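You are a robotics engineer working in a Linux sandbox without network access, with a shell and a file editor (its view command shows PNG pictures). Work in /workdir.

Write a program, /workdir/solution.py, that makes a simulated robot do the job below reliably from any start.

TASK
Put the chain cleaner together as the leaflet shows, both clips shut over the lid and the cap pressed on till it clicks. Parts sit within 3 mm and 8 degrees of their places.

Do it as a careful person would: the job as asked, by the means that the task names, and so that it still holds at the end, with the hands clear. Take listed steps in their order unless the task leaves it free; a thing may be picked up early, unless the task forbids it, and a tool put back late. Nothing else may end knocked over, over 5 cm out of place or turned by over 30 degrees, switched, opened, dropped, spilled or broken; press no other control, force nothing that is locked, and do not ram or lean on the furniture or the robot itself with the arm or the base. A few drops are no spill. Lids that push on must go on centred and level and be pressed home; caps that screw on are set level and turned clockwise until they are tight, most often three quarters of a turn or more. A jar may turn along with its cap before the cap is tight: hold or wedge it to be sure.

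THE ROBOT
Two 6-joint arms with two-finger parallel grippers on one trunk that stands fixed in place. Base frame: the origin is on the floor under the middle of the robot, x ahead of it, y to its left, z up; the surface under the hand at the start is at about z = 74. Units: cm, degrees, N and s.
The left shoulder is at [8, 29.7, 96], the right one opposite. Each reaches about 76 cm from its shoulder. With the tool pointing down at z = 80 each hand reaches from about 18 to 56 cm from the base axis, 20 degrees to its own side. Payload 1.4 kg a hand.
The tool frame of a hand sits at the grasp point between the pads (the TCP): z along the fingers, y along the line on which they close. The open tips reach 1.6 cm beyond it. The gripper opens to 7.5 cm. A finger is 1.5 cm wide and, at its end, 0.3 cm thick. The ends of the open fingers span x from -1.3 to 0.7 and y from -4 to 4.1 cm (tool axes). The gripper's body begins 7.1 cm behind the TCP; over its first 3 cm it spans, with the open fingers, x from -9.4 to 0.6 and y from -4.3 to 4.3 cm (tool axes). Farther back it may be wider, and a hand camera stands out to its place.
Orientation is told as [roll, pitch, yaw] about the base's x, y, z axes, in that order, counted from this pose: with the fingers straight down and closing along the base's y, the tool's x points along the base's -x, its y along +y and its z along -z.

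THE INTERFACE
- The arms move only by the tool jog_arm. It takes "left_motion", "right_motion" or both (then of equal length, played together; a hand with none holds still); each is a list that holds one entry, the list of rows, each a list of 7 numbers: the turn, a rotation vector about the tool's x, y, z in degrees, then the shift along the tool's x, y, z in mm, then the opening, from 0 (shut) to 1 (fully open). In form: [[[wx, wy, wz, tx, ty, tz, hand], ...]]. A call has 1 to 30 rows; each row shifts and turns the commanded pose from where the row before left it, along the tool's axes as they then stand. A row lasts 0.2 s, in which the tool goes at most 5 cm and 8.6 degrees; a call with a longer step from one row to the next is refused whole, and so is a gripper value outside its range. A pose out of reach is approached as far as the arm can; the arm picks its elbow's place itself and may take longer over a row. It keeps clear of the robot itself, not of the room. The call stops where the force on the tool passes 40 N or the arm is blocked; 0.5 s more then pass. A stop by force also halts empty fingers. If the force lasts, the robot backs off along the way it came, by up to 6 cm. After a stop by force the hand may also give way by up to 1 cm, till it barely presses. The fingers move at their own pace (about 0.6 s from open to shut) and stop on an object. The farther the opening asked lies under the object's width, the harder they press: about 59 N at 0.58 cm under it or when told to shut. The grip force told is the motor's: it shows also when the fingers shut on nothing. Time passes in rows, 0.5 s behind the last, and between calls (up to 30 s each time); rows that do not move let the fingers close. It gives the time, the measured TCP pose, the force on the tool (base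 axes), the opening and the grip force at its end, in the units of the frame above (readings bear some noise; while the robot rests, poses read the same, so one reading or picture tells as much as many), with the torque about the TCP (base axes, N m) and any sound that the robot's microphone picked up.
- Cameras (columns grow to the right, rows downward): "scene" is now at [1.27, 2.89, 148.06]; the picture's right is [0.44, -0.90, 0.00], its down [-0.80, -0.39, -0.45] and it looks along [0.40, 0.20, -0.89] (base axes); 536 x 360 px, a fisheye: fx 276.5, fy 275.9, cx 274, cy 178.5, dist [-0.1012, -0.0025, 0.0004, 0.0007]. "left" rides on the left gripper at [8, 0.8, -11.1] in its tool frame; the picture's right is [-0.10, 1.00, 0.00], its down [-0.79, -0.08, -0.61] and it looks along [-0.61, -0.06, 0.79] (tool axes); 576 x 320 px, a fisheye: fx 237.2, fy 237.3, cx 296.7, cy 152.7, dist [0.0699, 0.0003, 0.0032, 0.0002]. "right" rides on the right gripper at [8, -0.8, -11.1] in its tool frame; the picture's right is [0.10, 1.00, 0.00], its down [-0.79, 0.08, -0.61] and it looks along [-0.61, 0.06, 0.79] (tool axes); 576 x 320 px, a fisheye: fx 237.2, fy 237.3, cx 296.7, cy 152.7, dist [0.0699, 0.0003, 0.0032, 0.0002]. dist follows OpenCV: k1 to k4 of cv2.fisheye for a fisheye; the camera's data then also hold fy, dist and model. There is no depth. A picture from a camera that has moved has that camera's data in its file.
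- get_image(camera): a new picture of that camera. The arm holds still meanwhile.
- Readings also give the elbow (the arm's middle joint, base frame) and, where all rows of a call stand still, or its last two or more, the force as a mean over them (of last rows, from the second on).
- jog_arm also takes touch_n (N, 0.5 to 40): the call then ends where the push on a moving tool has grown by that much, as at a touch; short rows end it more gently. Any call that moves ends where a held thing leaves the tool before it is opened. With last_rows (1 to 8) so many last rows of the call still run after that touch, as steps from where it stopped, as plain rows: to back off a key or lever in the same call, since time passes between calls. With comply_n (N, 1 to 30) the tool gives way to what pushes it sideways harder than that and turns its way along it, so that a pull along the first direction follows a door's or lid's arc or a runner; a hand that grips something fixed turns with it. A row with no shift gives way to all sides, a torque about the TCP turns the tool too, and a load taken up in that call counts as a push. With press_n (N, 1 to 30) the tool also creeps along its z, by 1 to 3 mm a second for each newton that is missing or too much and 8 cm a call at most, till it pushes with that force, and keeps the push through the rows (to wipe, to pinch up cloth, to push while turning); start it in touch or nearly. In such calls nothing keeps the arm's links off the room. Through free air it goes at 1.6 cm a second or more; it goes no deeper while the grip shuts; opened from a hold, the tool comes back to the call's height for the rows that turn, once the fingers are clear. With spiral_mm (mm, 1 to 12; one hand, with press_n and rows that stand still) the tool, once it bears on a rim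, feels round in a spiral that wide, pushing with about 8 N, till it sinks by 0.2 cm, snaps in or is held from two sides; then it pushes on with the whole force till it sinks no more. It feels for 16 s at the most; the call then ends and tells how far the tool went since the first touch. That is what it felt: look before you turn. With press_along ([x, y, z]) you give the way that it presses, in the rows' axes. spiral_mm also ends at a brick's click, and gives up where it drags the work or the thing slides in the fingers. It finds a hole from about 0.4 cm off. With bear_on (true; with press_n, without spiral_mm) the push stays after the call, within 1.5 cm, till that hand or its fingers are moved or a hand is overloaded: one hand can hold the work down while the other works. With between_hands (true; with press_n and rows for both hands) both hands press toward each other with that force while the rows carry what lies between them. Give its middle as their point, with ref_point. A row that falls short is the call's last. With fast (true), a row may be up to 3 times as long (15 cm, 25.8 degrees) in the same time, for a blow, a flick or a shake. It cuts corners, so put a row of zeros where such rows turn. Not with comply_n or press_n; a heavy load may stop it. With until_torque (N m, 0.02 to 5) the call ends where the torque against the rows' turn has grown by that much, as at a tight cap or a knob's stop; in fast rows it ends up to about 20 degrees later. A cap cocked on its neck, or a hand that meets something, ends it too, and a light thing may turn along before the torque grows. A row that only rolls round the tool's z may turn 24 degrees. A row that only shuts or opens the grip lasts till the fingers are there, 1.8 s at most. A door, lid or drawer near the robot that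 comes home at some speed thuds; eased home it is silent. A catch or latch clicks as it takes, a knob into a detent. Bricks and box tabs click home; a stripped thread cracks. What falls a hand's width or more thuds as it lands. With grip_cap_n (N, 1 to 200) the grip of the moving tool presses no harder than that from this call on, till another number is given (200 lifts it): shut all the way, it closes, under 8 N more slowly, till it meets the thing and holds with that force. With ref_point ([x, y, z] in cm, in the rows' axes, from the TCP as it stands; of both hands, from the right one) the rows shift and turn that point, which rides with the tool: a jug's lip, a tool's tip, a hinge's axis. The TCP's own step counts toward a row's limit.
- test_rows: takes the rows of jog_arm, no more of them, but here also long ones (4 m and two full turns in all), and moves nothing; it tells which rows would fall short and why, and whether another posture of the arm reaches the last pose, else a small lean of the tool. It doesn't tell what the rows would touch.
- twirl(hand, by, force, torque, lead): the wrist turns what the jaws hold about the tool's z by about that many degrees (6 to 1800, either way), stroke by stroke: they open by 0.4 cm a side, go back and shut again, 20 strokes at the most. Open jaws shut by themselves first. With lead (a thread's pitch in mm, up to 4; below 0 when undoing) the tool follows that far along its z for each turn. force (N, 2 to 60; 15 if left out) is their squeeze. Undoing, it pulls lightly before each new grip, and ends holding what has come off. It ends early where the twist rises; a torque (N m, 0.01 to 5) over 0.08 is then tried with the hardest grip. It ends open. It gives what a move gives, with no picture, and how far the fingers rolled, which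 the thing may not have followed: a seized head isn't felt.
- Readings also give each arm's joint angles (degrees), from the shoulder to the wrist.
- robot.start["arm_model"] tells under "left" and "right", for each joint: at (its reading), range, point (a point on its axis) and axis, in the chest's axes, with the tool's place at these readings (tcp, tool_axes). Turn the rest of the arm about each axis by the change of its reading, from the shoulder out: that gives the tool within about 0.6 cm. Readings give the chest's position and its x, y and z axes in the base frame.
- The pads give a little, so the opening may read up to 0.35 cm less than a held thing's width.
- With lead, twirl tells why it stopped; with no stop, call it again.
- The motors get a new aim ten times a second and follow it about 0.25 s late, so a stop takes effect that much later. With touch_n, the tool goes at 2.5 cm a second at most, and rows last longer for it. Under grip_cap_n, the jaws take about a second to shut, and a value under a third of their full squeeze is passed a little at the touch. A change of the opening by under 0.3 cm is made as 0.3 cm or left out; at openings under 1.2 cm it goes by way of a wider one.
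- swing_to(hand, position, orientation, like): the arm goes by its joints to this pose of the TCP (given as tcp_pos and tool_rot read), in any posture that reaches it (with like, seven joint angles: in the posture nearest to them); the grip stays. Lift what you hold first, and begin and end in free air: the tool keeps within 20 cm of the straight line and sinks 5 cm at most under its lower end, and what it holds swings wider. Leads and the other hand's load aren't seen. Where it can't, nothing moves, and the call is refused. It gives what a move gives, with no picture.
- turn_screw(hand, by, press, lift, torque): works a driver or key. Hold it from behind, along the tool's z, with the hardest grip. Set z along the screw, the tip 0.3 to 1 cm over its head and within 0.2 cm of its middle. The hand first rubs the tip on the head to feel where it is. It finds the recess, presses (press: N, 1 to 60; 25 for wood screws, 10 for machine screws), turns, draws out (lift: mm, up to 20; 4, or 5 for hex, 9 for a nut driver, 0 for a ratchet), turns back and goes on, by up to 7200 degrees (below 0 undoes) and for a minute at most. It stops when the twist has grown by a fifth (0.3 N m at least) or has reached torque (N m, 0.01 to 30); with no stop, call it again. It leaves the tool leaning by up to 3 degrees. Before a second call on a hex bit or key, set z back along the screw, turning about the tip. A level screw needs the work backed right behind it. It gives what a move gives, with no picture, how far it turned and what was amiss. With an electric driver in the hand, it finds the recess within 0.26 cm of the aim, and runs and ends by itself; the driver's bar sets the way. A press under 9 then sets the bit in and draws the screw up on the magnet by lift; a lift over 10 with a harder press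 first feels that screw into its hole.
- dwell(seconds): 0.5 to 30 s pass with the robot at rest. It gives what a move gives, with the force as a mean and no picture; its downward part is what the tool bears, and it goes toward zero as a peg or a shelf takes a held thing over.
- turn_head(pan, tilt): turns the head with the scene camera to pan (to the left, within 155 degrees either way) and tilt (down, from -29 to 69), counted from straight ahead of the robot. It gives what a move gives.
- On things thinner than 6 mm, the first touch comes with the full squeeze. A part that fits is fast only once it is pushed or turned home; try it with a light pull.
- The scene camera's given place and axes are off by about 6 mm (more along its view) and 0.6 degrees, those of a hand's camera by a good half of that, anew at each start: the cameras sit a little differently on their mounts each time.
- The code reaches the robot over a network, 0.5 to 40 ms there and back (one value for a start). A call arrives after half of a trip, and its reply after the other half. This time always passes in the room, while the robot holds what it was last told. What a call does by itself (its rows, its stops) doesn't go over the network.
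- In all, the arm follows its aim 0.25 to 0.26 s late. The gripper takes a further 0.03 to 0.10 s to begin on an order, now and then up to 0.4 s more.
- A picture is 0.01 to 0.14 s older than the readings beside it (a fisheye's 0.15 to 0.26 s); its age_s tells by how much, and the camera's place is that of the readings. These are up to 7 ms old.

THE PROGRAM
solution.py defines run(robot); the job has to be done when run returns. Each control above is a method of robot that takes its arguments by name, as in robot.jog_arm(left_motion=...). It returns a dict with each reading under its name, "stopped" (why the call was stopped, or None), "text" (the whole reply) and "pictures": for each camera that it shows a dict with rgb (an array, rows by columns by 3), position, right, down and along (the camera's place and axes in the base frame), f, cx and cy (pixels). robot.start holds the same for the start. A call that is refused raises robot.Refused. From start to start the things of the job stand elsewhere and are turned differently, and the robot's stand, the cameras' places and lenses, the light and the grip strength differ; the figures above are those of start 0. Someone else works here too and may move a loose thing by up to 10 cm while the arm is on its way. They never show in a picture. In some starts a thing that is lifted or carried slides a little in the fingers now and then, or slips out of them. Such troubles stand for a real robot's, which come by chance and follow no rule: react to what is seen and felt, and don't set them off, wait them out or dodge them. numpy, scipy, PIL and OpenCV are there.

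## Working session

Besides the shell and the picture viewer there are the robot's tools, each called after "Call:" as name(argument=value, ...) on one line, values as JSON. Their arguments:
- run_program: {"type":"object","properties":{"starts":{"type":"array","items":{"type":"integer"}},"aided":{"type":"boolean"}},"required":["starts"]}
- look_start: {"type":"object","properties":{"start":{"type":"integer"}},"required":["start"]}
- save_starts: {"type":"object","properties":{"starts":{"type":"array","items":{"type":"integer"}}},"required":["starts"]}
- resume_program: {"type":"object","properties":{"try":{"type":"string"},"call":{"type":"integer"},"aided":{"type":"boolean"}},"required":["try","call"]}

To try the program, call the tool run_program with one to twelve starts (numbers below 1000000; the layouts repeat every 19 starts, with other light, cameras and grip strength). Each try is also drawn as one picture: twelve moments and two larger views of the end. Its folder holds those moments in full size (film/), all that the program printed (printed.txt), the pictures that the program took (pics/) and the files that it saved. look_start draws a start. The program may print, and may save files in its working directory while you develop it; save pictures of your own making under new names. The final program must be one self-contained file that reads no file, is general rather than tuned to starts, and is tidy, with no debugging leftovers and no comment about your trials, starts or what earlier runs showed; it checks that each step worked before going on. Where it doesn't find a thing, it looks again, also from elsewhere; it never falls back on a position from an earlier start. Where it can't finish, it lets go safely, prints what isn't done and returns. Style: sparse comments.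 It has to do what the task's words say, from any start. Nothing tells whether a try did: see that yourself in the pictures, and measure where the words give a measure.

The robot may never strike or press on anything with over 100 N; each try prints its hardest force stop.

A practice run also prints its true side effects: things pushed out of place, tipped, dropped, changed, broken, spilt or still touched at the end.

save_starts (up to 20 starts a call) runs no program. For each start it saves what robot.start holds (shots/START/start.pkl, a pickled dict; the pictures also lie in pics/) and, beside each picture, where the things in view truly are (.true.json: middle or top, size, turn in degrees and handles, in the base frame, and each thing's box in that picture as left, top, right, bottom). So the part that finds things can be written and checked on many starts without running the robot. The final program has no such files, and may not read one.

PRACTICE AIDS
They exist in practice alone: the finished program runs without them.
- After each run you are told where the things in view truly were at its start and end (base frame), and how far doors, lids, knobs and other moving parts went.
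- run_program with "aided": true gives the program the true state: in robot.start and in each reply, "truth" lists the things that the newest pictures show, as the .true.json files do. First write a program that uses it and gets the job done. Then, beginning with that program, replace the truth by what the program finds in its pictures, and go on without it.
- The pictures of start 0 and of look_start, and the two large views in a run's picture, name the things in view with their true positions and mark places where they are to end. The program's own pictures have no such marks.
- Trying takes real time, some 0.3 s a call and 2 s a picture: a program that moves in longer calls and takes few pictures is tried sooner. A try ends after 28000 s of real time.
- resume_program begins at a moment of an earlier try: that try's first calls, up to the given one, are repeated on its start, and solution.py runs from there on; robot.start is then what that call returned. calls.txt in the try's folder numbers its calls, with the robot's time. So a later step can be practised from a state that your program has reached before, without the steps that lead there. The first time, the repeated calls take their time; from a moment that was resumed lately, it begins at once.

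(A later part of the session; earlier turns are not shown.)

```bash
cd /workdir && cat src/a_base.py src/b_shapes.py src/c_models.py
```

```text
"""Assembles the chain cleaner.

Models of the parts are fitted to edges in the pictures. One Kalman filter holds the
places of the parts together with the errors of the arms and cameras. The left hand
does the work; the right one watches from the side and fetches what lies on its side.
Lengths are in cm, angles in degrees unless a name says otherwise.
"""
import cv2
import numpy as np
from scipy import ndimage, special
from scipy.spatial import ConvexHull
from scipy.spatial.transform import Rotation

TABLE = 74.0
HANDS = ("left", "right")
DOWN = np.diag([-1.0, 1.0, -1.0])


class Failed(Exception):
    """A step did not work."""


def unit(v):
    return v / (np.linalg.norm(v, axis=-1, keepdims=True) + 1e-12)


def rot(rotvec):
    return cv2.Rodrigues(np.asarray(rotvec, float))[0]


def rotvec(R):
    return Rotation.from_matrix(R).as_rotvec()


def pose(R=None, p=(0, 0, 0)):
    T = np.eye(4)
    if R is not None:
        T[:3, :3] = R
    T[:3, 3] = p
    return T


def shift(x=0.0, y=0.0, z=0.0):
    return pose(None, (x, y, z))


def turn(x=0.0, y=0.0, z=0.0):
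    return pose(rot(np.radians([x, y, z])))


def inv(T):
    return pose(T[:3, :3].T, -T[:3, :3].T @ T[:3, 3])


def apply(T, p):
    return p @ T[:3, :3].T + T[:3, 3]


def twist(v):
    return pose(rot(v[3:]), v[:3])


def adjoint(T):
    R, (x, y, z) = T[:3, :3], T[:3, 3]
    A = np.zeros((6, 6))
    A[:3, :3] = A[3:, 3:] = R
    A[:3, 3:] = np.array([[0, -z, y], [z, 0, -x], [-y, x, 0]]) @ R
    return A


def yaw_of(T):
    return np.degrees(np.arctan2(-T[0, 1], T[1, 1]))


def tilt_of(T):
    return np.degrees(np.arccos(min(1.0, abs(T[2, 2]))))


def wrap(angle, period=360.0):
    return (angle + period / 2) % period - period / 2


def sigmoid(x):
    return 1 / (1 + np.exp(-np.clip(x, -30, 30)))


def sample(image, uv):
    uv = np.asarray(uv, np.float32)
    flat = uv.reshape(-1, 2)
    flat = np.pad(flat, ((0, 256 - len(flat) % 256), (0, 0))).reshape(-1, 256, 2)
    out = cv2.remap(image, flat, None, cv2.INTER_LINEAR, borderMode=cv2.BORDER_REPLICATE)
    return out.reshape(-1, *image.shape[2:])[:uv.size // 2].reshape(uv.shape[:-1] + image.shape[2:])


# ---------------------------------------------------------------- shapes

def box(x0, x1, y0, y1, z0, z1):
    return np.array([[x, y, z] for x in (x0, x1) for y in (y0, y1) for z in (z0, z1)], float)


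def lathe(profile, at=(0, 0, 0), axis=2, n=24):
    a = (np.arange(n) + 0.5) * 2 * np.pi / n
    rings = [np.c_[1.004 * r * np.cos(a), 1.004 * r * np.sin(a), np.full(n, h)] for r, h in profile]
    return np.roll(np.concatenate(rings), axis + 1, 1) + at


def tube(inner, outer, height, at, n=20):
    a = np.arange(n + 1) * 2 * np.pi / n
    return [np.array([[r * np.cos(t), r * np.sin(t), z] for r in (inner, outer) for t in a[i:i + 2]
                      for z in (0, height)]) + at for i in range(n)]


class Solid:
    """A union of convex pieces of one colour, with points along its edges."""

    def __init__(self, colour, pieces, keep=None, step=0.17):
        self.colour, self.corners = colour, np.concatenate(pieces)
        planes, edges = [], []
        for v in pieces:
            hull = ConvexHull(v)
            eq = hull.equations
            face = (np.abs(eq[:, None] - eq[None]).max(2) < 1e-5).argmax(1)
            planes.append(eq[np.unique(face)])
            for i, k in np.ndindex(hull.neighbors.shape):
                j = hull.neighbors[i, k]
                if i < j and face[i] != face[j]:
                    a, b = v[np.delete(hull.simplices[i], k)]
                    n = max(1, round(np.linalg.norm(b - a) / step))
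                    along = a + (np.arange(n)[:, None] + 0.5) / n * (b - a)
                    edges.append(np.c_[along, np.tile(np.r_[unit(b - a), eq[i, :3], eq[j, :3]], (n, 1))])
        self.planes = np.concatenate(planes)
        self.starts = np.cumsum([0] + [len(p) for p in planes[:-1]])
        self.centre = (self.corners.min(0) + self.corners.max(0)) / 2
        self.radius = np.linalg.norm(self.corners - self.centre, axis=1).max()
        edges = np.concatenate(edges)
        mix = np.linspace(0, 1, 7)[:, None, None, None]
        cloud = np.concatenate([self.corners, edges[:, :3]] + [(mix * v + (1 - mix) * v[:, None]).reshape(-1, 3) for v in pieces])
        self.cloud = cloud[np.unique(np.rint(cloud / (0.3 + 0.05 * self.radius)), axis=0, return_index=True)[1]]
        p, _, n1, n2 = np.split(edges, 4, 1)
        real = np.ones(len(p), bool) if keep is None else keep(p)
        for a, b in ((n1, n2), (n2, n1)):
            real &= self.distance(p + 0.01 * unit(b - a * (a * b).sum(1, keepdims=True)) - 0.002 * a) > 0
        self.points, self.tangents, self.n1, self.n2 = np.split(edges[real], 4, 1)

    def distance(self, p):
        return np.maximum.reduceat(p @ self.planes[:, :3].T + self.planes[:, 3], self.starts, 1).min(1)

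    def hit(self, eye, rays):
        """How far along each ray the solid begins, in lengths of that ray."""
        out = np.full(len(rays), np.inf)
        near = np.linalg.norm(np.cross(unit(rays), self.centre - eye), axis=1) < self.radius
        if near.any():
            slope = rays[near] @ self.planes[:, :3].T + 1e-12
            t = -(self.planes[:, :3] @ eye + self.planes[:, 3]) / slope
            enter = np.maximum.reduceat(np.where(slope < 0, t, 0), self.starts, 1)
            leave = np.minimum.reduceat(np.where(slope > 0, t, 1e9), self.starts, 1)
            out[near] = np.where(enter < leave, enter, np.inf).min(1)
        return out

    def edges(self, eye, creases=True):
        """Edge points that face the eye: place, outward direction, and whether on an outline."""
        view = self.points - eye
        a, b = (view * self.n1).sum(1), (view * self.n2).sum(1)
        outline = a * b < 0
        k = outline | (creases & (a < 0) & ((self.n1 * self.n2).sum(1) < 0.8))
        out = unit(np.cross(view[k], self.tangents[k]))
        out *= np.where((out * (self.n1 + self.n2)[k]).sum(1) < 0, -1, 1)[:, None]
        lift = np.where(outline[k, None], out, (self.n1 + self.n2)[k])
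        return self.points[k] + 0.004 * lift, out, outline[k]


# The tub's x points to the sponge's end; the cup and the handle's slot are on its -y wall.
RIM = 4.8
NOTCHES = (-5.0, -1.1, 2.8)
CUP = (5.5, -3.27)
SLOT = -4.2
HINGE = (0.8, 2.7, 3.4)


def tub_model():
    pieces = [box(-7.5, 7.5, -2.2, 2.2, 0, 0.3), box(4.68, 5.02, -2.1, 2.1, 0, 3.6)] + tube(0.87, 1.16, 1.33, (*CUP, 0))
    xs = [-7.5] + [x + s * 0.37 for x in NOTCHES for s in (-1, 1)] + [7.5]
    for s in (-1, 1):
        pieces += [box(-7.5, 7.5, s * 1.9, s * 2.2, 0, 3.8), box(s * 7.2, s * 7.5, -2.2, 2.2, 0, 3.71),
                   box(SLOT + s * 0.95, SLOT + s * 1.25, -2.98, -2.1, 0, 2.52),
                   box(SLOT + s * 0.5, SLOT + s * 1.25, -2.98, -2.7, 0, 2.52)]
        pieces += [box(xs[i], xs[i + 1], s * 1.9, s * 2.2, 3.7, RIM) for i in (0, 2, 4, 6)]
        for k in (-1, 1):
            pieces += [box(s * 7.2, s * 7.5, k * 0.74, k * 2.2, 3.6, RIM),
                       box(HINGE[0] + s * 1.17, HINGE[0] + s * 1.44, k * 2.1, k * 2.82, 3.15, 3.6)]
    return [Solid("blue", pieces)]


def finger_model(side):
    def plate(*outline):
        return np.array([[x, side * y, z] for x, z in outline
                         for y in (np.interp(z, (-5.5, 1.6), (0.34, -0.03)), np.interp(z, (-5.5, -1, 1.6), (2.62, 0.79, 0.33)))])

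    pieces = [plate((0.55, 1.6), (-0.53, 1.6), (-3.09, -1), (0.575, -1)), plate((0.575, -1), (-3.09, -1), (-9.4, -5.5), (0.62, -5.5)),
              plate((-5, -2), (-9.6, -3.8), (-9.6, -5.5), (-5, -5.5)), box(-9.6, 0.6, side * 0.34, side * 2.62, -7, -5.5)]
    return [Solid("grey", pieces, keep=lambda p: (p[:, 2] > -5.2) & (p[:, 0] > -3.7))]


def drum(radius, half):
    return lathe([(radius, -half), (radius, half)], axis=1, n=24 if radius > 1 else 16)


AXLE = [drum(0.44, 1.85), drum(0.29, 2.17)]
MODELS = {
    "tub": tub_model(),
    "clip": [Solid("orange", [box(-1.17, 1.17, -0.17, 0.12, -0.16, 2.26), box(-1.17, 1.17, -0.49, 0.6, 2.0, 2.26)])],
    "brush": [Solid("black", [drum(1.64, 0.88)]), Solid("pale", AXLE + [drum(0.75, 0.98)])],
    "paddle": [Solid("yellow", AXLE + [drum(1.64, 0.89)])],
    "sponge": [Solid("yellow", [box(-0.94, 0.94, -1.76, 1.76, 0.03, 5.34)])],
    "magnet": [Solid("steel", [lathe([(0.79, 2.05), (0.72, 2.19)])]), Solid("mirror", [lathe([(0.78, 0.02), (0.78, 2.05)])])],
    "cap": [Solid("orange", [lathe([(1.06, 0), (1.06, 1.15), (1.0, 1.26)])])],
    "handle": [Solid("black", [lathe([(0.79, -4.45), (1.11, -3.86), (1.0, 3.27), (0.76, 3.56)], (0, 0, 1.1), 1),
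                               box(-0.43, 0.43, 3.3, 4.2, 0.13, 2.16), box(-0.85, 0.85, 4.13, 4.46, 0.13, 2.26)])],
    "lid": [Solid("clear", [box(-7.8, 7.8, s * 0.7, s * 2.48, 0, 1.08) for s in (-1, 1)] + [box(-7.5, 7.5, -2.19, 2.19, 0.9, 2.81)]),
            Solid("blue", [lathe([(0.65, 2.8), (0.65, 3.66)])])],
    "finger+": finger_model(1),
    "finger-": finger_model(-1),
    "palm": [Solid(None, [box(-9.6, 0.9, -4.5, 4.5, -9, -6), lathe([(3.2, -9), (3.2, -24)], (-4.4, 0, 0), n=10)])],
}
```

```bash
cd /workdir && cat src/d_picture.py src/e_kin.py
```

```text
# ---------------------------------------------------------------- pictures

class Picture:
    """A fisheye picture, with colours told relative to the table's wood."""

    def __init__(self, data, wood=None):
        self.focal = np.array([data["f"], data["fy"]], float)
        self.middle = np.array([data["cx"], data["cy"]], float) - 0.5
        self.dist = np.array(data["dist"], float)
        self.lens = np.zeros(4)
        axes = np.array([data["right"], data["down"], data["along"]]).T
        self.given = pose(Rotation.from_matrix(axes).as_matrix(), data["position"])
        self.rgb = cv2.GaussianBlur(data["rgb"].astype(np.float32), (0, 0), 0.6)
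        self.size = np.array(self.rgb.shape[1::-1])
        log = np.log(self.rgb + 6)
        tone = np.dstack([log[..., 0] - log[..., 1], log[..., 2] - log[..., 1], log.mean(2)])
        self.wood = self.find_wood(tone, wood)
        self.red, self.blue, self.light = np.moveaxis(tone - self.wood, 2, 0)
        self.maps = {}

    def find_wood(self, tone, known):
        uv = np.mgrid[:self.size[0]:4, :self.size[1]:4].reshape(2, -1).T
        spot = on_plane(self.given, self.ray(uv), TABLE)
        uv = uv[(np.linalg.norm(spot[:, :2] - (43, 10), axis=1) < 22) & self.shows(uv)]
        tones = tone[uv[:, 1], uv[:, 0]]
        if known is None:
            tones = tones[tones[:, 0] - tones[:, 1] > 0.15]
        else:
            tones = tones[np.abs(tones[:, :2] - known[:2]).max(1) < 0.12]
        if len(tones) < 200:
            return np.array([0.24, -0.36, 4.5], np.float32) if known is None else known
        wood = np.median(tones, 0)
        return wood if known is None else np.r_[known[:2], wood[2]]

    def project(self, p, lens=None):
        lens = self.lens if lens is None else lens
        r = np.hypot(p[..., 0], p[..., 1]) + 1e-9
        t = np.arctan2(r, p[..., 2])
        return p[..., :2] * (t * self.stretch(t, lens) / r)[..., None] * self.focal + self.middle + lens[2:]

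    def stretch(self, t, lens):
        k, u = self.dist, t * t
        return 1 + lens[0] + u * (k[0] + lens[1] + u * (k[1] + u * (k[2] + u * k[3])))

    def ray(self, uv):
        m = (np.asarray(uv, float) - self.middle - self.lens[2:]) / self.focal
        d = np.linalg.norm(m, axis=-1) + 1e-9
        t = d
        for _ in range(8):
            t = np.minimum(d / self.stretch(t, self.lens), 1.6)
        return np.concatenate([m * (np.sin(t) / d)[..., None], np.cos(t)[..., None]], -1)

    def shows(self, uv, border=3):
        inside = ((uv >= border) & (uv < self.size - border - 1)).all(-1)
        return inside & (np.linalg.norm(uv - self.middle, axis=-1) < 255)

    def likeness(self, colour):
        if colour not in self.maps:
            self.maps[colour] = self.classify(colour).astype(np.float32)
        return self.maps[colour]

    def classify(self, colour):
        red, blue, light = self.red, self.blue, self.light
        cool = blue - red

        def over(value, limit, soft):
            return sigmoid((value - limit) / soft)

        if colour == "blue":
            return over(cool, 0.85, 0.1)
        if colour == "clear":
            return over(cool, 0.42, 0.06) * over(-cool, -1.5, 0.1) * over(light, -0.45, 0.1)
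        if colour == "yellow":
            return over(-blue - 1.5 * red, 0.2, 0.04) * over(-red - 0.05 * blue, -0.08, 0.025) * over(-blue, 0.03, 0.03)
        if colour == "orange":
            return over(red, 0.17, 0.03) * over(-blue, -0.1, 0.05)
        if colour == "wood":
            return over(-np.abs(red + 0.6 * blue), -0.1, 0.02) * over(-np.abs(blue), -0.2, 0.03) * over(light, -0.9, 0.1)
        if colour == "table":
            red, blue = (cv2.GaussianBlur(m, (0, 0), 1.2) for m in (red, blue))
            return over(-np.abs(red + 0.3 * blue), -0.045, 0.008) * over(-np.abs(blue + 0.02), -0.09, 0.01)
        if colour in ("steel", "mirror"):
            near = [cv2.medianBlur(np.uint8(np.clip(128 + 100 * m, 0, 255)), 31) / 100 - 1.28 for m in (cool, light)]
            if colour == "steel":
                return over(cool - np.minimum(near[0], 0.08), 0.13, 0.03) * over(-cool, -0.95, 0.08) * over(light, -0.8, 0.1)
            return over(near[1] - light, 0.1, 0.04) * over(-np.abs(cool + 0.15), -0.28, 0.04) * over(light, -1.2, 0.1)
        neutral = over(cool, 0.13, 0.05) * over(-cool, -0.9, 0.08)
        if colour == "black":
            return np.maximum(neutral, over(-np.abs(cool), -0.9, 0.08) * over(-light, 1.0, 0.1)) * over(-light, 0.3, 0.1)
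        if colour == "pale":
            return neutral * over(light, -0.55, 0.1)
        if colour == "paper":
            return over(cool, 0.25, 0.05) * over(light, 0.3, 0.05)
        return neutral * over(cool, 0.22, 0.05) * over(-light, -0.3, 0.1)

    def find_edges(self, uv, normal, reach, colour, outline):
        """The best edge within reach along each normal: its offset and a weight."""
        s = np.arange(-reach - 2, reach + 2.01, 0.5)
        path = uv[:, None] + s[None, :, None] * normal[:, None]
        rgb, like = sample(self.rgb, path), sample(self.likeness(colour), path)
        step, hue = rgb[:, 5:-3] - rgb[:, 3:-5], unit(rgb[:, 4:-4] + 5)
        before, after, s = like[:, :-8], like[:, 8:], s[4:-4]
        if colour == "mirror":
            fits = np.ones_like(before)
        else:
            fits = np.where(outline[:, None], before * (1 - 0.85 * after), before * after)
            step -= 0.6 * outline[:, None, None] * hue * (step * hue).sum(2, keepdims=True)
        g = np.linalg.norm(step, axis=2)
        score = np.zeros_like(g)
        score[:, 1:-1] = (g[:, 1:-1] >= g[:, 2:]) & (g[:, 1:-1] > g[:, :-2])
        score *= fits * g * g / (g * g + 40)
        i = np.arange(len(uv))
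        j = (score * np.sqrt(g) * np.exp(-0.7 * (s / reach) ** 2)).argmax(1).clip(1, len(s) - 2)
        a, b, c = g[i, j - 1], g[i, j], g[i, j + 1]
        return s[j] + 0.25 * np.clip((a - c) / (a - 2 * b + c - 1e-6), -1, 1), score[i, j] * (score[i, j] > 0.12)


def on_plane(camera, rays, z):
    d = rays @ camera[:3, :3].T
    return camera[:3, 3] + d * ((z - camera[2, 3]) / np.minimum(d[..., 2:], -1e-3))


# ---------------------------------------------------------------- arms

JOINTS = [0, 1, 3, 4, 5, 6]


class Kinematics:
    def __init__(self, start, hand):
        model = start["arm_model"][hand]
        chest = np.array(start["chest position"])
        self.at = np.array(model["at"])[JOINTS]
        self.low, self.high = np.array(model["range"], float)[JOINTS].T
        self.points = np.array(model["point"])[JOINTS] + chest
        self.axes = unit(np.array(model["axis"])[JOINTS])
        self.tool = pose(Rotation.from_matrix(np.array(model["tool_axes"]).T).as_matrix(), model["tcp"] + chest)
        self.square = np.array([0, 0, 90, 0, 90, 0.0])
        axes, points, tool = self.chain(self.square)
        wrist = np.array([points[4, 0], points[0, 1], points[5, 2]])
        self.foot, self.shoulder = points[0, :2], points[1, ::2] - (points[0, 0], 0)
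        self.links = np.diff(np.r_[points[1:4], [wrist]][:, ::2], axis=0) @ (1, -1j)
        self.wrist, self.level = apply(inv(tool), wrist), tool[:3, :3]
        self.signs = np.sign(axes.sum(1))

    def chain(self, q):
        T, axes, points = np.eye(4), [], []
        for a, p, angle in zip(self.axes, self.points, np.radians(q - self.at)):
            axes.append(T[:3, :3] @ a)
            points.append(apply(T, p))
            R = rot(a * angle)
            T = T @ pose(R, p - R @ p)
        return np.array(axes), np.array(points), T @ self.tool

    def forward(self, q):
        return self.chain(q)[2]

    def jacobian(self, q, about=None):
        """Motion of a point (the TCP if none is given) and turn in radians, for each joint's degree."""
        axes, points, T = self.chain(q)
        about = T[:3, 3] if about is None else about
        return np.r_[np.cross(axes, about - points).T, axes.T] * np.pi / 180

    def gravity(self, q):
        axes, p, T = self.chain(q)
        masses = ((1.3, (p[1] + p[2]) / 2), (1.0, (p[2] + p[3]) / 2), (0.45, (p[3] + p[4]) / 2),
                  (0.4, p[5]), (0.8, apply(T, np.array([-3.5, 0, -11]))))
        moment = [sum(m * (c - p[j]) for m, c in masses[max(j - 1, 0):]) for j in range(6)]
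        return (np.cross(moment, (0, 0, -0.0981)) * axes).sum(1)

    def inverse(self, T, margin=0.0):
        """The elbow-up joint angles for a pose, or None."""
        wrist = apply(T, self.wrist)
        dx, dy = wrist[:2] - self.foot
        azimuth = np.arctan2(dy, dx)
        R = rot((0, 0, -azimuth)) @ T[:3, :3] @ self.level.T
        pitch, side, roll = np.arctan2(-R[2, 0], R[0, 0]), np.arcsin(R[1, 0].clip(-1, 1)), np.arctan2(-R[1, 2], R[1, 1])
        goal = (np.array([np.hypot(dx, dy), wrist[2]]) - self.shoulder) @ (1, -1j) - self.links[2] * np.exp(1j * pitch)
        (a, b), d = np.abs(self.links[:2]), abs(goal)
        if not abs(a - b) + 1 < d < (a + b) * np.cos(np.radians(4 + margin)):
            return None
        upper = a * np.exp(1j * (np.angle(goal) - np.arccos((a * a + d * d - b * b) / (2 * a * d))))
        lean, fore = np.angle(upper / self.links[0]), np.angle((goal - upper) / self.links[1])
        q = self.square + self.signs * wrap(np.degrees([azimuth, lean, fore - lean, pitch - fore, side, roll]))
        return q if ((q > self.low + margin) & (q < self.high - margin)).all() else None

    def read(self, reply, hand):
        """Joint angles, sharpened with the finer reading of the tool's place."""
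        q = np.array(reply[hand + "_joint angles"])[JOINTS]
        R = Rotation.from_euler("xyz", reply[hand + "_tool_rot"], degrees=True).as_matrix() @ DOWN
        T = self.forward(q)
        weight = np.repeat([1 / 0.006, 1 / np.radians(0.03)], 3)
        J = self.jacobian(q) * weight[:, None]
        miss = np.r_[reply[hand + "_tcp_pos"] - T[:3, 3], rotvec(R @ T[:3, :3].T)] * weight
        return q + np.linalg.solve(J.T @ J + np.eye(6) / 0.03 ** 2, J.T @ miss)
```

```bash
cd /workdir && cat src/g_world.py src/h_rig.py
```

```text
# ---------------------------------------------------------------- what is where

KINDS = {"tub": "tub", "magnet": "magnet", "sponge": "sponge", "brush 1": "brush", "paddle": "paddle",
         "brush 2": "brush", "handle": "handle", "lid": "lid", "cap": "cap"}
REST = {"brush": 1.65, "paddle": 1.65}
PERIOD = {"tub": 360, "handle": 360, "magnet": 0, "cap": 0}
PLAY = np.array([0.12, 0.1, 0.1, 0.2, 0.15, 0.15])


def spread(x, y, z, roll, pitch, yaw):
    return np.r_[x, y, z, np.radians([roll, pitch, yaw])]


def clip_pose(side, angle):
    return shift(HINGE[0], side * HINGE[1], HINGE[2]) @ turn(z=90 - 90 * side) @ turn(x=-angle)


class Thing:
    def __init__(self, kind):
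        self.kind, self.parent, self.T, self.pads, self.last = kind, None, None, None, None
        self.solids = [(solid, np.eye(4)) for solid in MODELS[kind]]
        self.rest = REST.get(kind, 0.0)

    def on_table(self, x, y, yaw):
        return shift(x, y, TABLE + self.rest) @ turn(z=yaw)

    def cloud(self):
        return np.concatenate([apply(local, solid.cloud) for solid, local in self.solids])


class World:
    """Kalman filter over the errors of arms and cameras and the poses of the things."""

    def __init__(self, arms):
        self.arms, self.things = arms, {name: Thing(kind) for name, kind in KINDS.items()}
        self.mounts, self.wood, self.clips = {}, {}, {}
        lens = np.array([0.004, 0.002, 0.6, 0.6])
        blocks = {("mount", "scene"): spread(0.6, 0.6, 0.9, 0.6, 0.6, 0.6), ("lens", "scene"): lens}
        for hand in HANDS:
            blocks["arm", hand] = np.r_[[2.0] * 6, 0.1, 0.15, 0.5, 0.08, 0.03, 0.03, 0.06, 0.06, 0.05]
            blocks["play", hand], blocks["lens", hand] = PLAY, lens
            blocks["base", hand] = spread(0.3, 0.3, 0.3, 0.4, 0.6, 0.2)
            blocks["mount", hand] = spread(0.35, 0.35, 0.5, 0.4, 0.4, 0.4)
        blocks.update({name: np.zeros(6) for name in self.things})
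        ends = np.cumsum([len(b) for b in blocks.values()])
        self.slot = {key: slice(end - len(b), end) for (key, b), end in zip(blocks.items(), ends)}
        self.P = np.diag(np.concatenate(list(blocks.values())) ** 2)
        self.x = np.zeros(len(self.P))
        for hand in HANDS:
            self.x[self.slot["arm", hand]][9:] = (-0.35, -0.05, -0.03, -0.15, -0.17, -0.1)
        self.set_clips({1: 80, -1: 80})

    def set_clips(self, angles):
        self.clips.update(angles)
        self.things["tub"].solids[1:] = [(MODELS["clip"][0], clip_pose(s, a)) for s, a in self.clips.items()]

    def factors(self, hand, q, lag):
        return np.c_[np.eye(6), np.diag(self.arms[hand].kin.gravity(q))[:, 1:4], np.diag(lag.clip(-2.5, 2.5))]

    def joint_error(self, hand, q, lag, x=None):
        x = self.x if x is None else x
        return self.factors(hand, q, lag) @ x[self.slot["arm", hand]] + x[self.slot["play", hand]]

    def base(self, hand, x=None):
        foot = shift(*self.arms[hand].kin.foot, 92)
        return foot @ twist((self.x if x is None else x)[self.slot["base", hand]]) @ inv(foot), foot

    def frame(self, name, x=None):
        """Pose of a hand or a thing, and how the state moves it."""
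        x = self.x if x is None else x
        if name is None:
            return np.eye(4), np.zeros((6, len(x)))
        if name in self.things:
            thing = self.things[name]
            T, J = self.frame(thing.parent, x)
            T = T @ thing.T @ twist(x[self.slot[name]])
            J[:, self.slot[name]] = adjoint(T)
            return T, J
        arm = self.arms[name]
        A = self.factors(name, arm.q, arm.aim - arm.q)
        q = arm.q + A @ x[self.slot["arm", name]] + x[self.slot["play", name]]
        base, foot = self.base(name, x)
        J = np.zeros((6, len(x)))
        J[:, self.slot["play", name]] = arm.kin.jacobian(q, np.zeros(3))
        J[:, self.slot["arm", name]] = J[:, self.slot["play", name]] @ A
        J[:, self.slot["base", name]] = adjoint(foot)
        return base @ arm.kin.forward(q), J

    def pose(self, name):
        return self.frame(name)[0]

    def known(self, name):
        return name not in self.things or self.things[name].T is not None and self.known(self.things[name].parent)

    def root(self, name):
        """The hand or the loose thing that a thing rides with."""
        while name in self.things and self.things[name].parent is not None:
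            name = self.things[name].parent
        return name

    def camera(self, picture, x=None):
        x = self.x if x is None else x
        name = picture.camera
        T, J = self.frame(None if name == "scene" else name, x)
        T = T @ (picture.given if name == "scene" else self.mounts[name]) @ twist(x[self.slot["mount", name]])
        J[:, self.slot["mount", name]] = adjoint(T)
        picture.lens = x[self.slot["lens", name]]
        return T, J

    def picture(self, camera, data):
        picture = Picture(data, self.wood.get(camera))
        picture.camera = camera
        self.wood.setdefault(camera, picture.wood)
        if camera in HANDS and camera not in self.mounts:
            self.mounts[camera] = inv(self.arms[camera].kin.forward(self.arms[camera].q)) @ picture.given
        return picture

    def fade(self, key, keep, sigma):
        s = self.slot[key]
        self.x[s] *= keep
        self.P[s] *= keep[:, None]
        self.P[:, s] *= keep
        self.P[s, s] += np.diag(sigma ** 2)

    def arm_moved(self, hand, travel, steered):
        keep = np.exp(-0.07 * np.minimum(steered, 1) - travel / 15)
        self.fade(("play", hand), keep, PLAY * np.sqrt(1 - keep ** 2))

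    def loosen(self, name, sigma, axes=np.eye(4)):
        A = adjoint(axes) * sigma
        self.P[self.slot[name], self.slot[name]] += A @ A.T

    def put(self, name, parent, T, sigma):
        self.things[name].parent, self.things[name].T = parent, T
        self.fade(name, np.zeros(6), sigma)

    def hand_over(self, name, parent, symmetry=np.eye(4)):
        """Lets a thing ride with another parent, from where it is now."""
        (T, J), (B, JB) = self.frame(name), self.frame(parent)
        T = T @ symmetry
        F = np.eye(len(self.x))
        F[self.slot[name]] = adjoint(inv(T)) @ (J - JB)
        self.P = F @ self.P @ F.T
        self.things[name].parent, self.things[name].T = parent, inv(B) @ T

    def bodies(self, x=None):
        """Every solid whose place is known: owner, solid, pose and Jacobian."""
        out = []
        for name, thing in self.things.items():
            if self.known(name):
                T, J = self.frame(name, x)
                out += [(name, solid, T @ local, J) for solid, local in thing.solids]
        for hand, arm in self.arms.items():
            T, J = self.frame(hand, x)
            out += [(hand, MODELS[part][0], T @ shift(y=side * arm.width / 2), J)
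                    for part, side in (("finger+", 1), ("finger-", -1), ("palm", 0))]
        return out

    @staticmethod
    def visible(picture, camera, bodies, k, creases=True):
        """Edge points of body k in view: place, outward direction, whether against another colour."""
        _, solid, T, _ = bodies[k]
        eye = camera[:3, 3]
        p, out, outline = solid.edges(apply(inv(T), eye), creases and solid.colour in ("blue", "grey"))
        spacing = 0.17 * picture.focal[0] / np.linalg.norm(apply(T, solid.centre) - eye)
        keep = picture.shows(picture.project(apply(inv(camera) @ T, p)))
        keep &= np.arange(len(p)) % max(1, int(2 / spacing)) == 0
        p, out, outline = p[keep], out[keep], outline[keep]
        gap = 0.17 * 2 / spacing
        rays = np.concatenate([apply(T, p + d * out) - eye for d in (0, gap, -gap)])
        hidden, same = np.zeros(len(p), bool), np.zeros(len(p), bool)
        for j, (_, other, B, _) in enumerate(bodies):
            t = other.hit(apply(inv(B), eye), rays @ B[:3, :3]).reshape(3, -1)
            if other.colour == "clear" and j != k:
                hidden |= (t[0] < 1) & (solid.colour != "blue") | (np.isinf(t[1]) != np.isinf(t[2]))
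                continue
            hidden |= (t[0] < 1) | (t[1] < 0.98) | ((t[2] < 0.98) & (j != k))
            if other.colour == solid.colour:
                same |= np.isfinite(t[1])
        hidden |= same & (solid.colour not in ("blue", "grey", "yellow") or not creases)
        return p[~hidden], out[~hidden], (outline & ~same)[~hidden]

    @staticmethod
    def image_of(picture, T, p, out):
        uv = picture.project(apply(T, p))
        return uv, unit(picture.project(apply(T, p + 0.01 * out)) - uv)

    @staticmethod
    def match(picture, camera, mine, others, window, on_wood=False):
        """Slides the silhouette of some bodies over the colours. Gives score, shift and share in view."""
        corners = np.concatenate([picture.project(apply(inv(camera) @ T, solid.corners)) for _, solid, T, _ in mine])
        low, high = corners.min(0), corners.max(0)
        if (high < 0).any() or (low > picture.size).any() or (high - low).max() > 600:
            return 0.0, np.zeros(2), 0.0
        step = max(0.7, np.sqrt(np.prod(high - low + 1) / 1100))
        n = int(np.ceil(window / step))
        wide = np.dstack(np.meshgrid(*[np.arange(a - (n + 4) * step, b + (n + 5) * step, step) for a, b in zip(low, high)]))
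        grid = wide[n:len(wide) - n, n:wide.shape[1] - n]
        rays = picture.ray(grid.reshape(-1, 2)) @ camera[:3, :3].T
        depth = np.array([solid.hit(apply(inv(T), camera[:3, 3]), rays @ T[:3, :3]) for _, solid, T, _ in mine + others])
        depth = depth.reshape(-1, *grid.shape[:2])
        whole, shown = np.isfinite(depth[:len(mine)]).any(0), picture.shows(grid)
        inside = [whole & shown & (depth.argmin(0) == k) for k in range(len(mine))]
        ring = ndimage.binary_dilation(whole, iterations=4) & ~ndimage.binary_dilation(whole) & shown
        for (_, solid, _, _), d in zip(others, depth[len(mine):]):
            if on_wood or solid.colour in (None, mine[0][1].colour):
                ring &= np.isinf(d)
        if np.sum(inside) < 8:
            return 0.0, np.zeros(2), 0.0

        def total(colour, mask):
            return cv2.matchTemplate(sample(picture.likeness(colour), wide), np.float32(mask), cv2.TM_CCORR)

        fill = sum(total(b[1].colour, mask) for b, mask in zip(mine, inside)) / np.sum(inside)
        around = total("wood" if on_wood else mine[0][1].colour, ring) / max(ring.sum(), 1)
        score = fill * (around if on_wood else 1 - around)
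        d = np.mgrid[-n:n + 1, -n:n + 1]
        best = np.unravel_index((score * np.exp(-0.04 * (d * d).sum(0) / (n * n + 1))).argmax(), score.shape)
        return float(score[best]), (np.array(best[::-1]) - n) * step, np.sum(inside) / whole.sum()

    def rows(self, picture, view, body, p, normal):
        """Image of edge points, and how the state moves them along their normals."""
        (camera, JC), (_, _, T, J) = view, body
        spot = apply(T, p)
        local = apply(inv(camera), spot)
        uv = picture.project(local)
        pull = np.stack([((picture.project(local + 1e-3 * e) - uv) * normal).sum(1) for e in np.eye(3)], 1) * 1e3
        pull = pull @ camera[:3, :3].T
        rows = np.c_[pull, np.cross(spot, pull)] @ (J - JC)
        for i, e in enumerate(np.eye(4), self.slot["lens", picture.camera].start):
            rows[:, i] = ((picture.project(local, picture.lens + 1e-3 * e) - uv) * normal).sum(1) * 1e3
        return uv, rows

    def fit(self, picture, names, slide=True):
        """Fits the named things to a picture. Gives the new state, and each one's share of edges found
        (None where it is out of view)."""
        x, seen, offsets = self.x, {}, {}
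        view, bodies = self.camera(picture), self.bodies()
        groups = {name: [k for k, b in enumerate(bodies) if b[0] == name and b[1].colour] for name in names}
        for name, which in groups.items():
            centre = np.tile(bodies[which[0]][1].centre, (2, 1))
            rows = self.rows(picture, view, bodies[which[0]], centre, np.eye(2))[1]
            doubt = np.sqrt(np.diag(rows @ self.P @ rows.T).max())
            offsets[name] = np.zeros(2)
            if slide and doubt > 1.5:
                others = [b for b in bodies if b[0] != name and b[1].colour != "clear"]
                offsets[name] = self.match(picture, view[0], [bodies[k] for k in which], others, min(3 * doubt + 2, 45))[1]
        for n, reach in enumerate((5, 4, 3, 2, 1.5, 1.5)):
            view, bodies, found = self.camera(picture, x), self.bodies(x), {}
            for name, which in groups.items():
                parts = []
                for k in which:
                    if n in (0, 1, 3):
                        seen[k] = self.visible(picture, view[0], bodies, k, creases=n > 2)
                    p, out, outline = seen[k]
                    if len(p):
                        normal = self.image_of(picture, inv(view[0]) @ bodies[k][2], p, out)[1]
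                        uv, rows = self.rows(picture, view, bodies[k], p, normal)
                        lead = offsets[name] * (n == 0)
                        miss, weight = picture.find_edges(uv + lead, normal, reach, bodies[k][1].colour, outline)
                        parts.append((rows, miss + normal @ lead, weight, outline, normal, uv))
                if parts:
                    found[name] = [np.concatenate(column) for column in zip(*parts)]
            new, P = self.solve(x, found, reach, trust=n == 0)
            x, step = new, new - x
        share = dict.fromkeys(names)
        for name, (rows, miss, weight, outline, *_) in found.items():
            good = (weight > 0.2) & (np.abs(miss - rows @ step) < 1)
            if outline.sum() > 9:
                share[name] = good[outline].sum() / (outline.sum() + 3)
        self.found = found  #D
        return x, P, share

    def solve(self, x, found, reach, trust):
        step = np.zeros(len(x))
        for n in range(3):
            H, g = np.zeros_like(self.P), np.zeros(len(x))
            for rows, miss, weight, outline, normal, _ in found.values():
                if n or not trust:
                    weight = weight / (1 + ((miss - rows @ step) / (0.3 * reach)) ** 2) ** (1 + (n > 0))
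                weight = weight * np.where(outline, 1, 0.5)
                weight = weight / (0.3 * reach) ** 2 / (1 + weight.sum() / 80)
                # Blur swells or shifts a whole outline; that must not pass for distance.
                bias = np.c_[0.25 * outline, 0.1 * normal]
                B, R = bias * weight[:, None], rows * weight[:, None]
                R -= B @ np.linalg.solve(np.eye(3) + bias.T @ B, B.T @ rows)
                H += R.T @ rows
                g += R.T @ miss
            P = np.linalg.solve(np.eye(len(x)) + self.P @ H, self.P)
            step = self.x - x + P @ (g + H @ (x - self.x))
        return x + step, (P + P.T) / 2

    def accept(self, x, P):
        self.x, self.P = x.copy(), P
        for name, thing in self.things.items():
            if thing.T is not None:
                thing.T = thing.T @ twist(self.x[self.slot[name]])
            self.x[self.slot[name]] = 0


# ---------------------------------------------------------------- moving and looking

PARK = np.array([-45, -5, 100, 85, 90, 0.0])
OPEN = 7.5
# How far each joint trails its command, moving down (row 0) and up (row 1) in angle.
LAG = np.array([[-0.45, -1.9, -1.0, -1.3, -1.0, -0.8], [0.45, 1.4, 0.9, 1.0, 1.0, 0.8]])


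class Stopped(Failed):
    """A move ended early."""


class Arm:
    def __init__(self, start, hand):
        self.kin = Kinematics(start, hand)
        self.q = self.kin.read(start, hand)
        self.aim, self.width, self.opening = self.q.copy(), start[hand + "_gripper_width"], OPEN
        self.lag = LAG.copy()


def between(A, B, step=1.0, angle=4.0):
    r, d = rotvec(A[:3, :3].T @ B[:3, :3]), B[:3, 3] - A[:3, 3]
    n = int(max(np.linalg.norm(d) / step, np.degrees(np.linalg.norm(r)) / angle)) + 1
    return [pose(A[:3, :3] @ rot(r * t), A[:3, 3] + d * t) for t in np.arange(1, n + 1) / n]


class Rig:
    def __init__(self, robot):
        self.robot = robot
        self.arms = {hand: Arm(robot.start, hand) for hand in HANDS}
        self.world = World(self.arms)
        self.reply, self.still, self.heard = robot.start, True, ""

    def note(self, reply):
        self.reply = reply
        self.heard += " ".join(line for line in reply["text"].split("\n") if "sound" in line)
        for hand, arm in self.arms.items():
            q = arm.kin.read(reply, hand)
            self.world.arm_moved(hand, np.maximum(np.abs(q - arm.q) - 0.06, 0), 0)
            arm.q, arm.width = q, reply[hand + "_gripper_width"]

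    def send(self, hand, aims, opening=None, pause=0, **options):
        """Plays joint commands as rows of tool steps."""
        arm = self.arms[hand]
        arm.opening = arm.opening if opening is None else float(np.clip(opening, 0, OPEN))
        aims = np.clip([arm.aim] + list(aims), arm.kin.low + 0.3, arm.kin.high - 0.3)
        poses = [arm.kin.forward(arm.aim)]
        for aim in aims[1:]:
            poses += between(poses[-1], arm.kin.forward(aim), 4.5, 8)
        steps = [inv(a) @ b for a, b in zip(poses, poses[1:])] + [np.eye(4)] * pause
        rows = [[*map(float, np.r_[np.degrees(rotvec(s[:3, :3])), 10 * s[:3, 3]]), arm.opening / OPEN] for s in steps]
        self.world.arm_moved(hand, 0, np.abs(np.diff(aims, axis=0)).sum(0))
        arm.aim, self.still = aims[-1], pause >= 2
        for i in range(0, len(rows), 30):
            self.note(self.robot.jog_arm(**{hand + "_motion": [rows[i:i + 30]]}, **options))
            if self.reply["stopped"] or "out of reach" in self.reply["text"]:
                arm.aim, self.still = arm.q.copy(), False
                raise Stopped(f"the {hand} arm stopped: {self.reply['stopped'] or 'out of reach'}")

    def joints(self, hand):
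        """True joint angles as far as they are known."""
        arm = self.arms[hand]
        return arm.q + self.world.joint_error(hand, arm.q, arm.aim - arm.q)

    def solve(self, hand, T, margin=0.0):
        """True joint angles for a true pose, or None where the readings could not get there."""
        kin = self.arms[hand].kin
        q = kin.inverse(inv(self.world.base(hand)[0]) @ T, -6)
        if q is None:
            return None
        read = q - self.world.joint_error(hand, q, np.zeros(6))
        free = (read > kin.low + 1.5 + margin) & (read < kin.high - 1.5 - margin)
        return q if free.all() and 23 + 2 * margin < read[2] < 138 - margin and read[0] < 72 - margin else None

    def follow(self, hand, path, opening=None, free=True, least=0.1, **options):
        """Leads the true joints along a path. Each command runs ahead by the joint's friction, and
        comes back at the end, so that the joint does not creep on."""
        arm = self.arms[hand]
        at, aim, aims = self.joints(hand), arm.aim.copy(), []
        way, moved = np.zeros(6, int), np.zeros(6, bool)

        def command(q, lag):
            return q - self.world.joint_error(hand, q, lag) + lag

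        for q in path:
            go = np.abs(q - at) > least
            way, at, moved = np.where(go, q > at, way), np.where(go, q, at), moved | go
            aim = np.where(go, command(at, arm.lag[way, np.arange(6)]), aim)
            aims.append(aim)
        self.send(hand, aims + [aim] * 3 + [np.where(moved, command(at, arm.lag.mean(0)), aim)], opening, 1, **options)
        self.still = True
        if free:
            arm.lag[way, np.arange(6)] += 0.25 * moved * np.clip(at - self.joints(hand), -0.6, 0.6)
            arm.lag = np.clip(arm.lag, LAG - 0.9, LAG + 0.9)

    def line(self, hand, goals, step=0.8, **options):
        """Moves the tool straight from goal to goal."""
        poses = [self.world.pose(hand)]
        for goal in goals:
            poses += between(poses[-1], goal, step, 4 * step)
        path = [self.solve(hand, T, -1) for T in poses[1:]]
        if path[-1] is None:
            raise Failed(f"the {hand} hand cannot reach there")
        self.follow(hand, [q for q in path if q is not None], **options)

    def joint_path(self, hand, goals):
        """Joint angles, a row apart, that ease from goal to goal."""
        kin, path = self.arms[hand].kin, [self.joints(hand)]
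        for goal in goals:
            start = path[-1]
            n = int(1.3 * max(len(between(kin.forward(start), kin.forward(goal), 3.0, 7)), np.abs(goal - start).max() / 7)) + 1
            t = np.arange(1, n + 1) / n
            path += list(start + np.outer(t - np.sin(2 * np.pi * t) / (4 * np.pi), goal - start))
        return path[1:]

    def grip(self, hand, opening, force=None):
        options = {} if force is None else {"grip_cap_n": force}
        self.send(hand, [], opening, pause=4 if force is None else 8, **options)

    def turn_head(self, pan, tilt):
        self.note(self.robot.turn_head(pan=pan, tilt=tilt))
        self.still = False

    def look(self, camera):
        if not self.still:
            self.note(self.robot.dwell(seconds=0.5))
            self.still = True
        return self.world.picture(camera, self.robot.get_image(camera=camera)["pictures"][camera])
```

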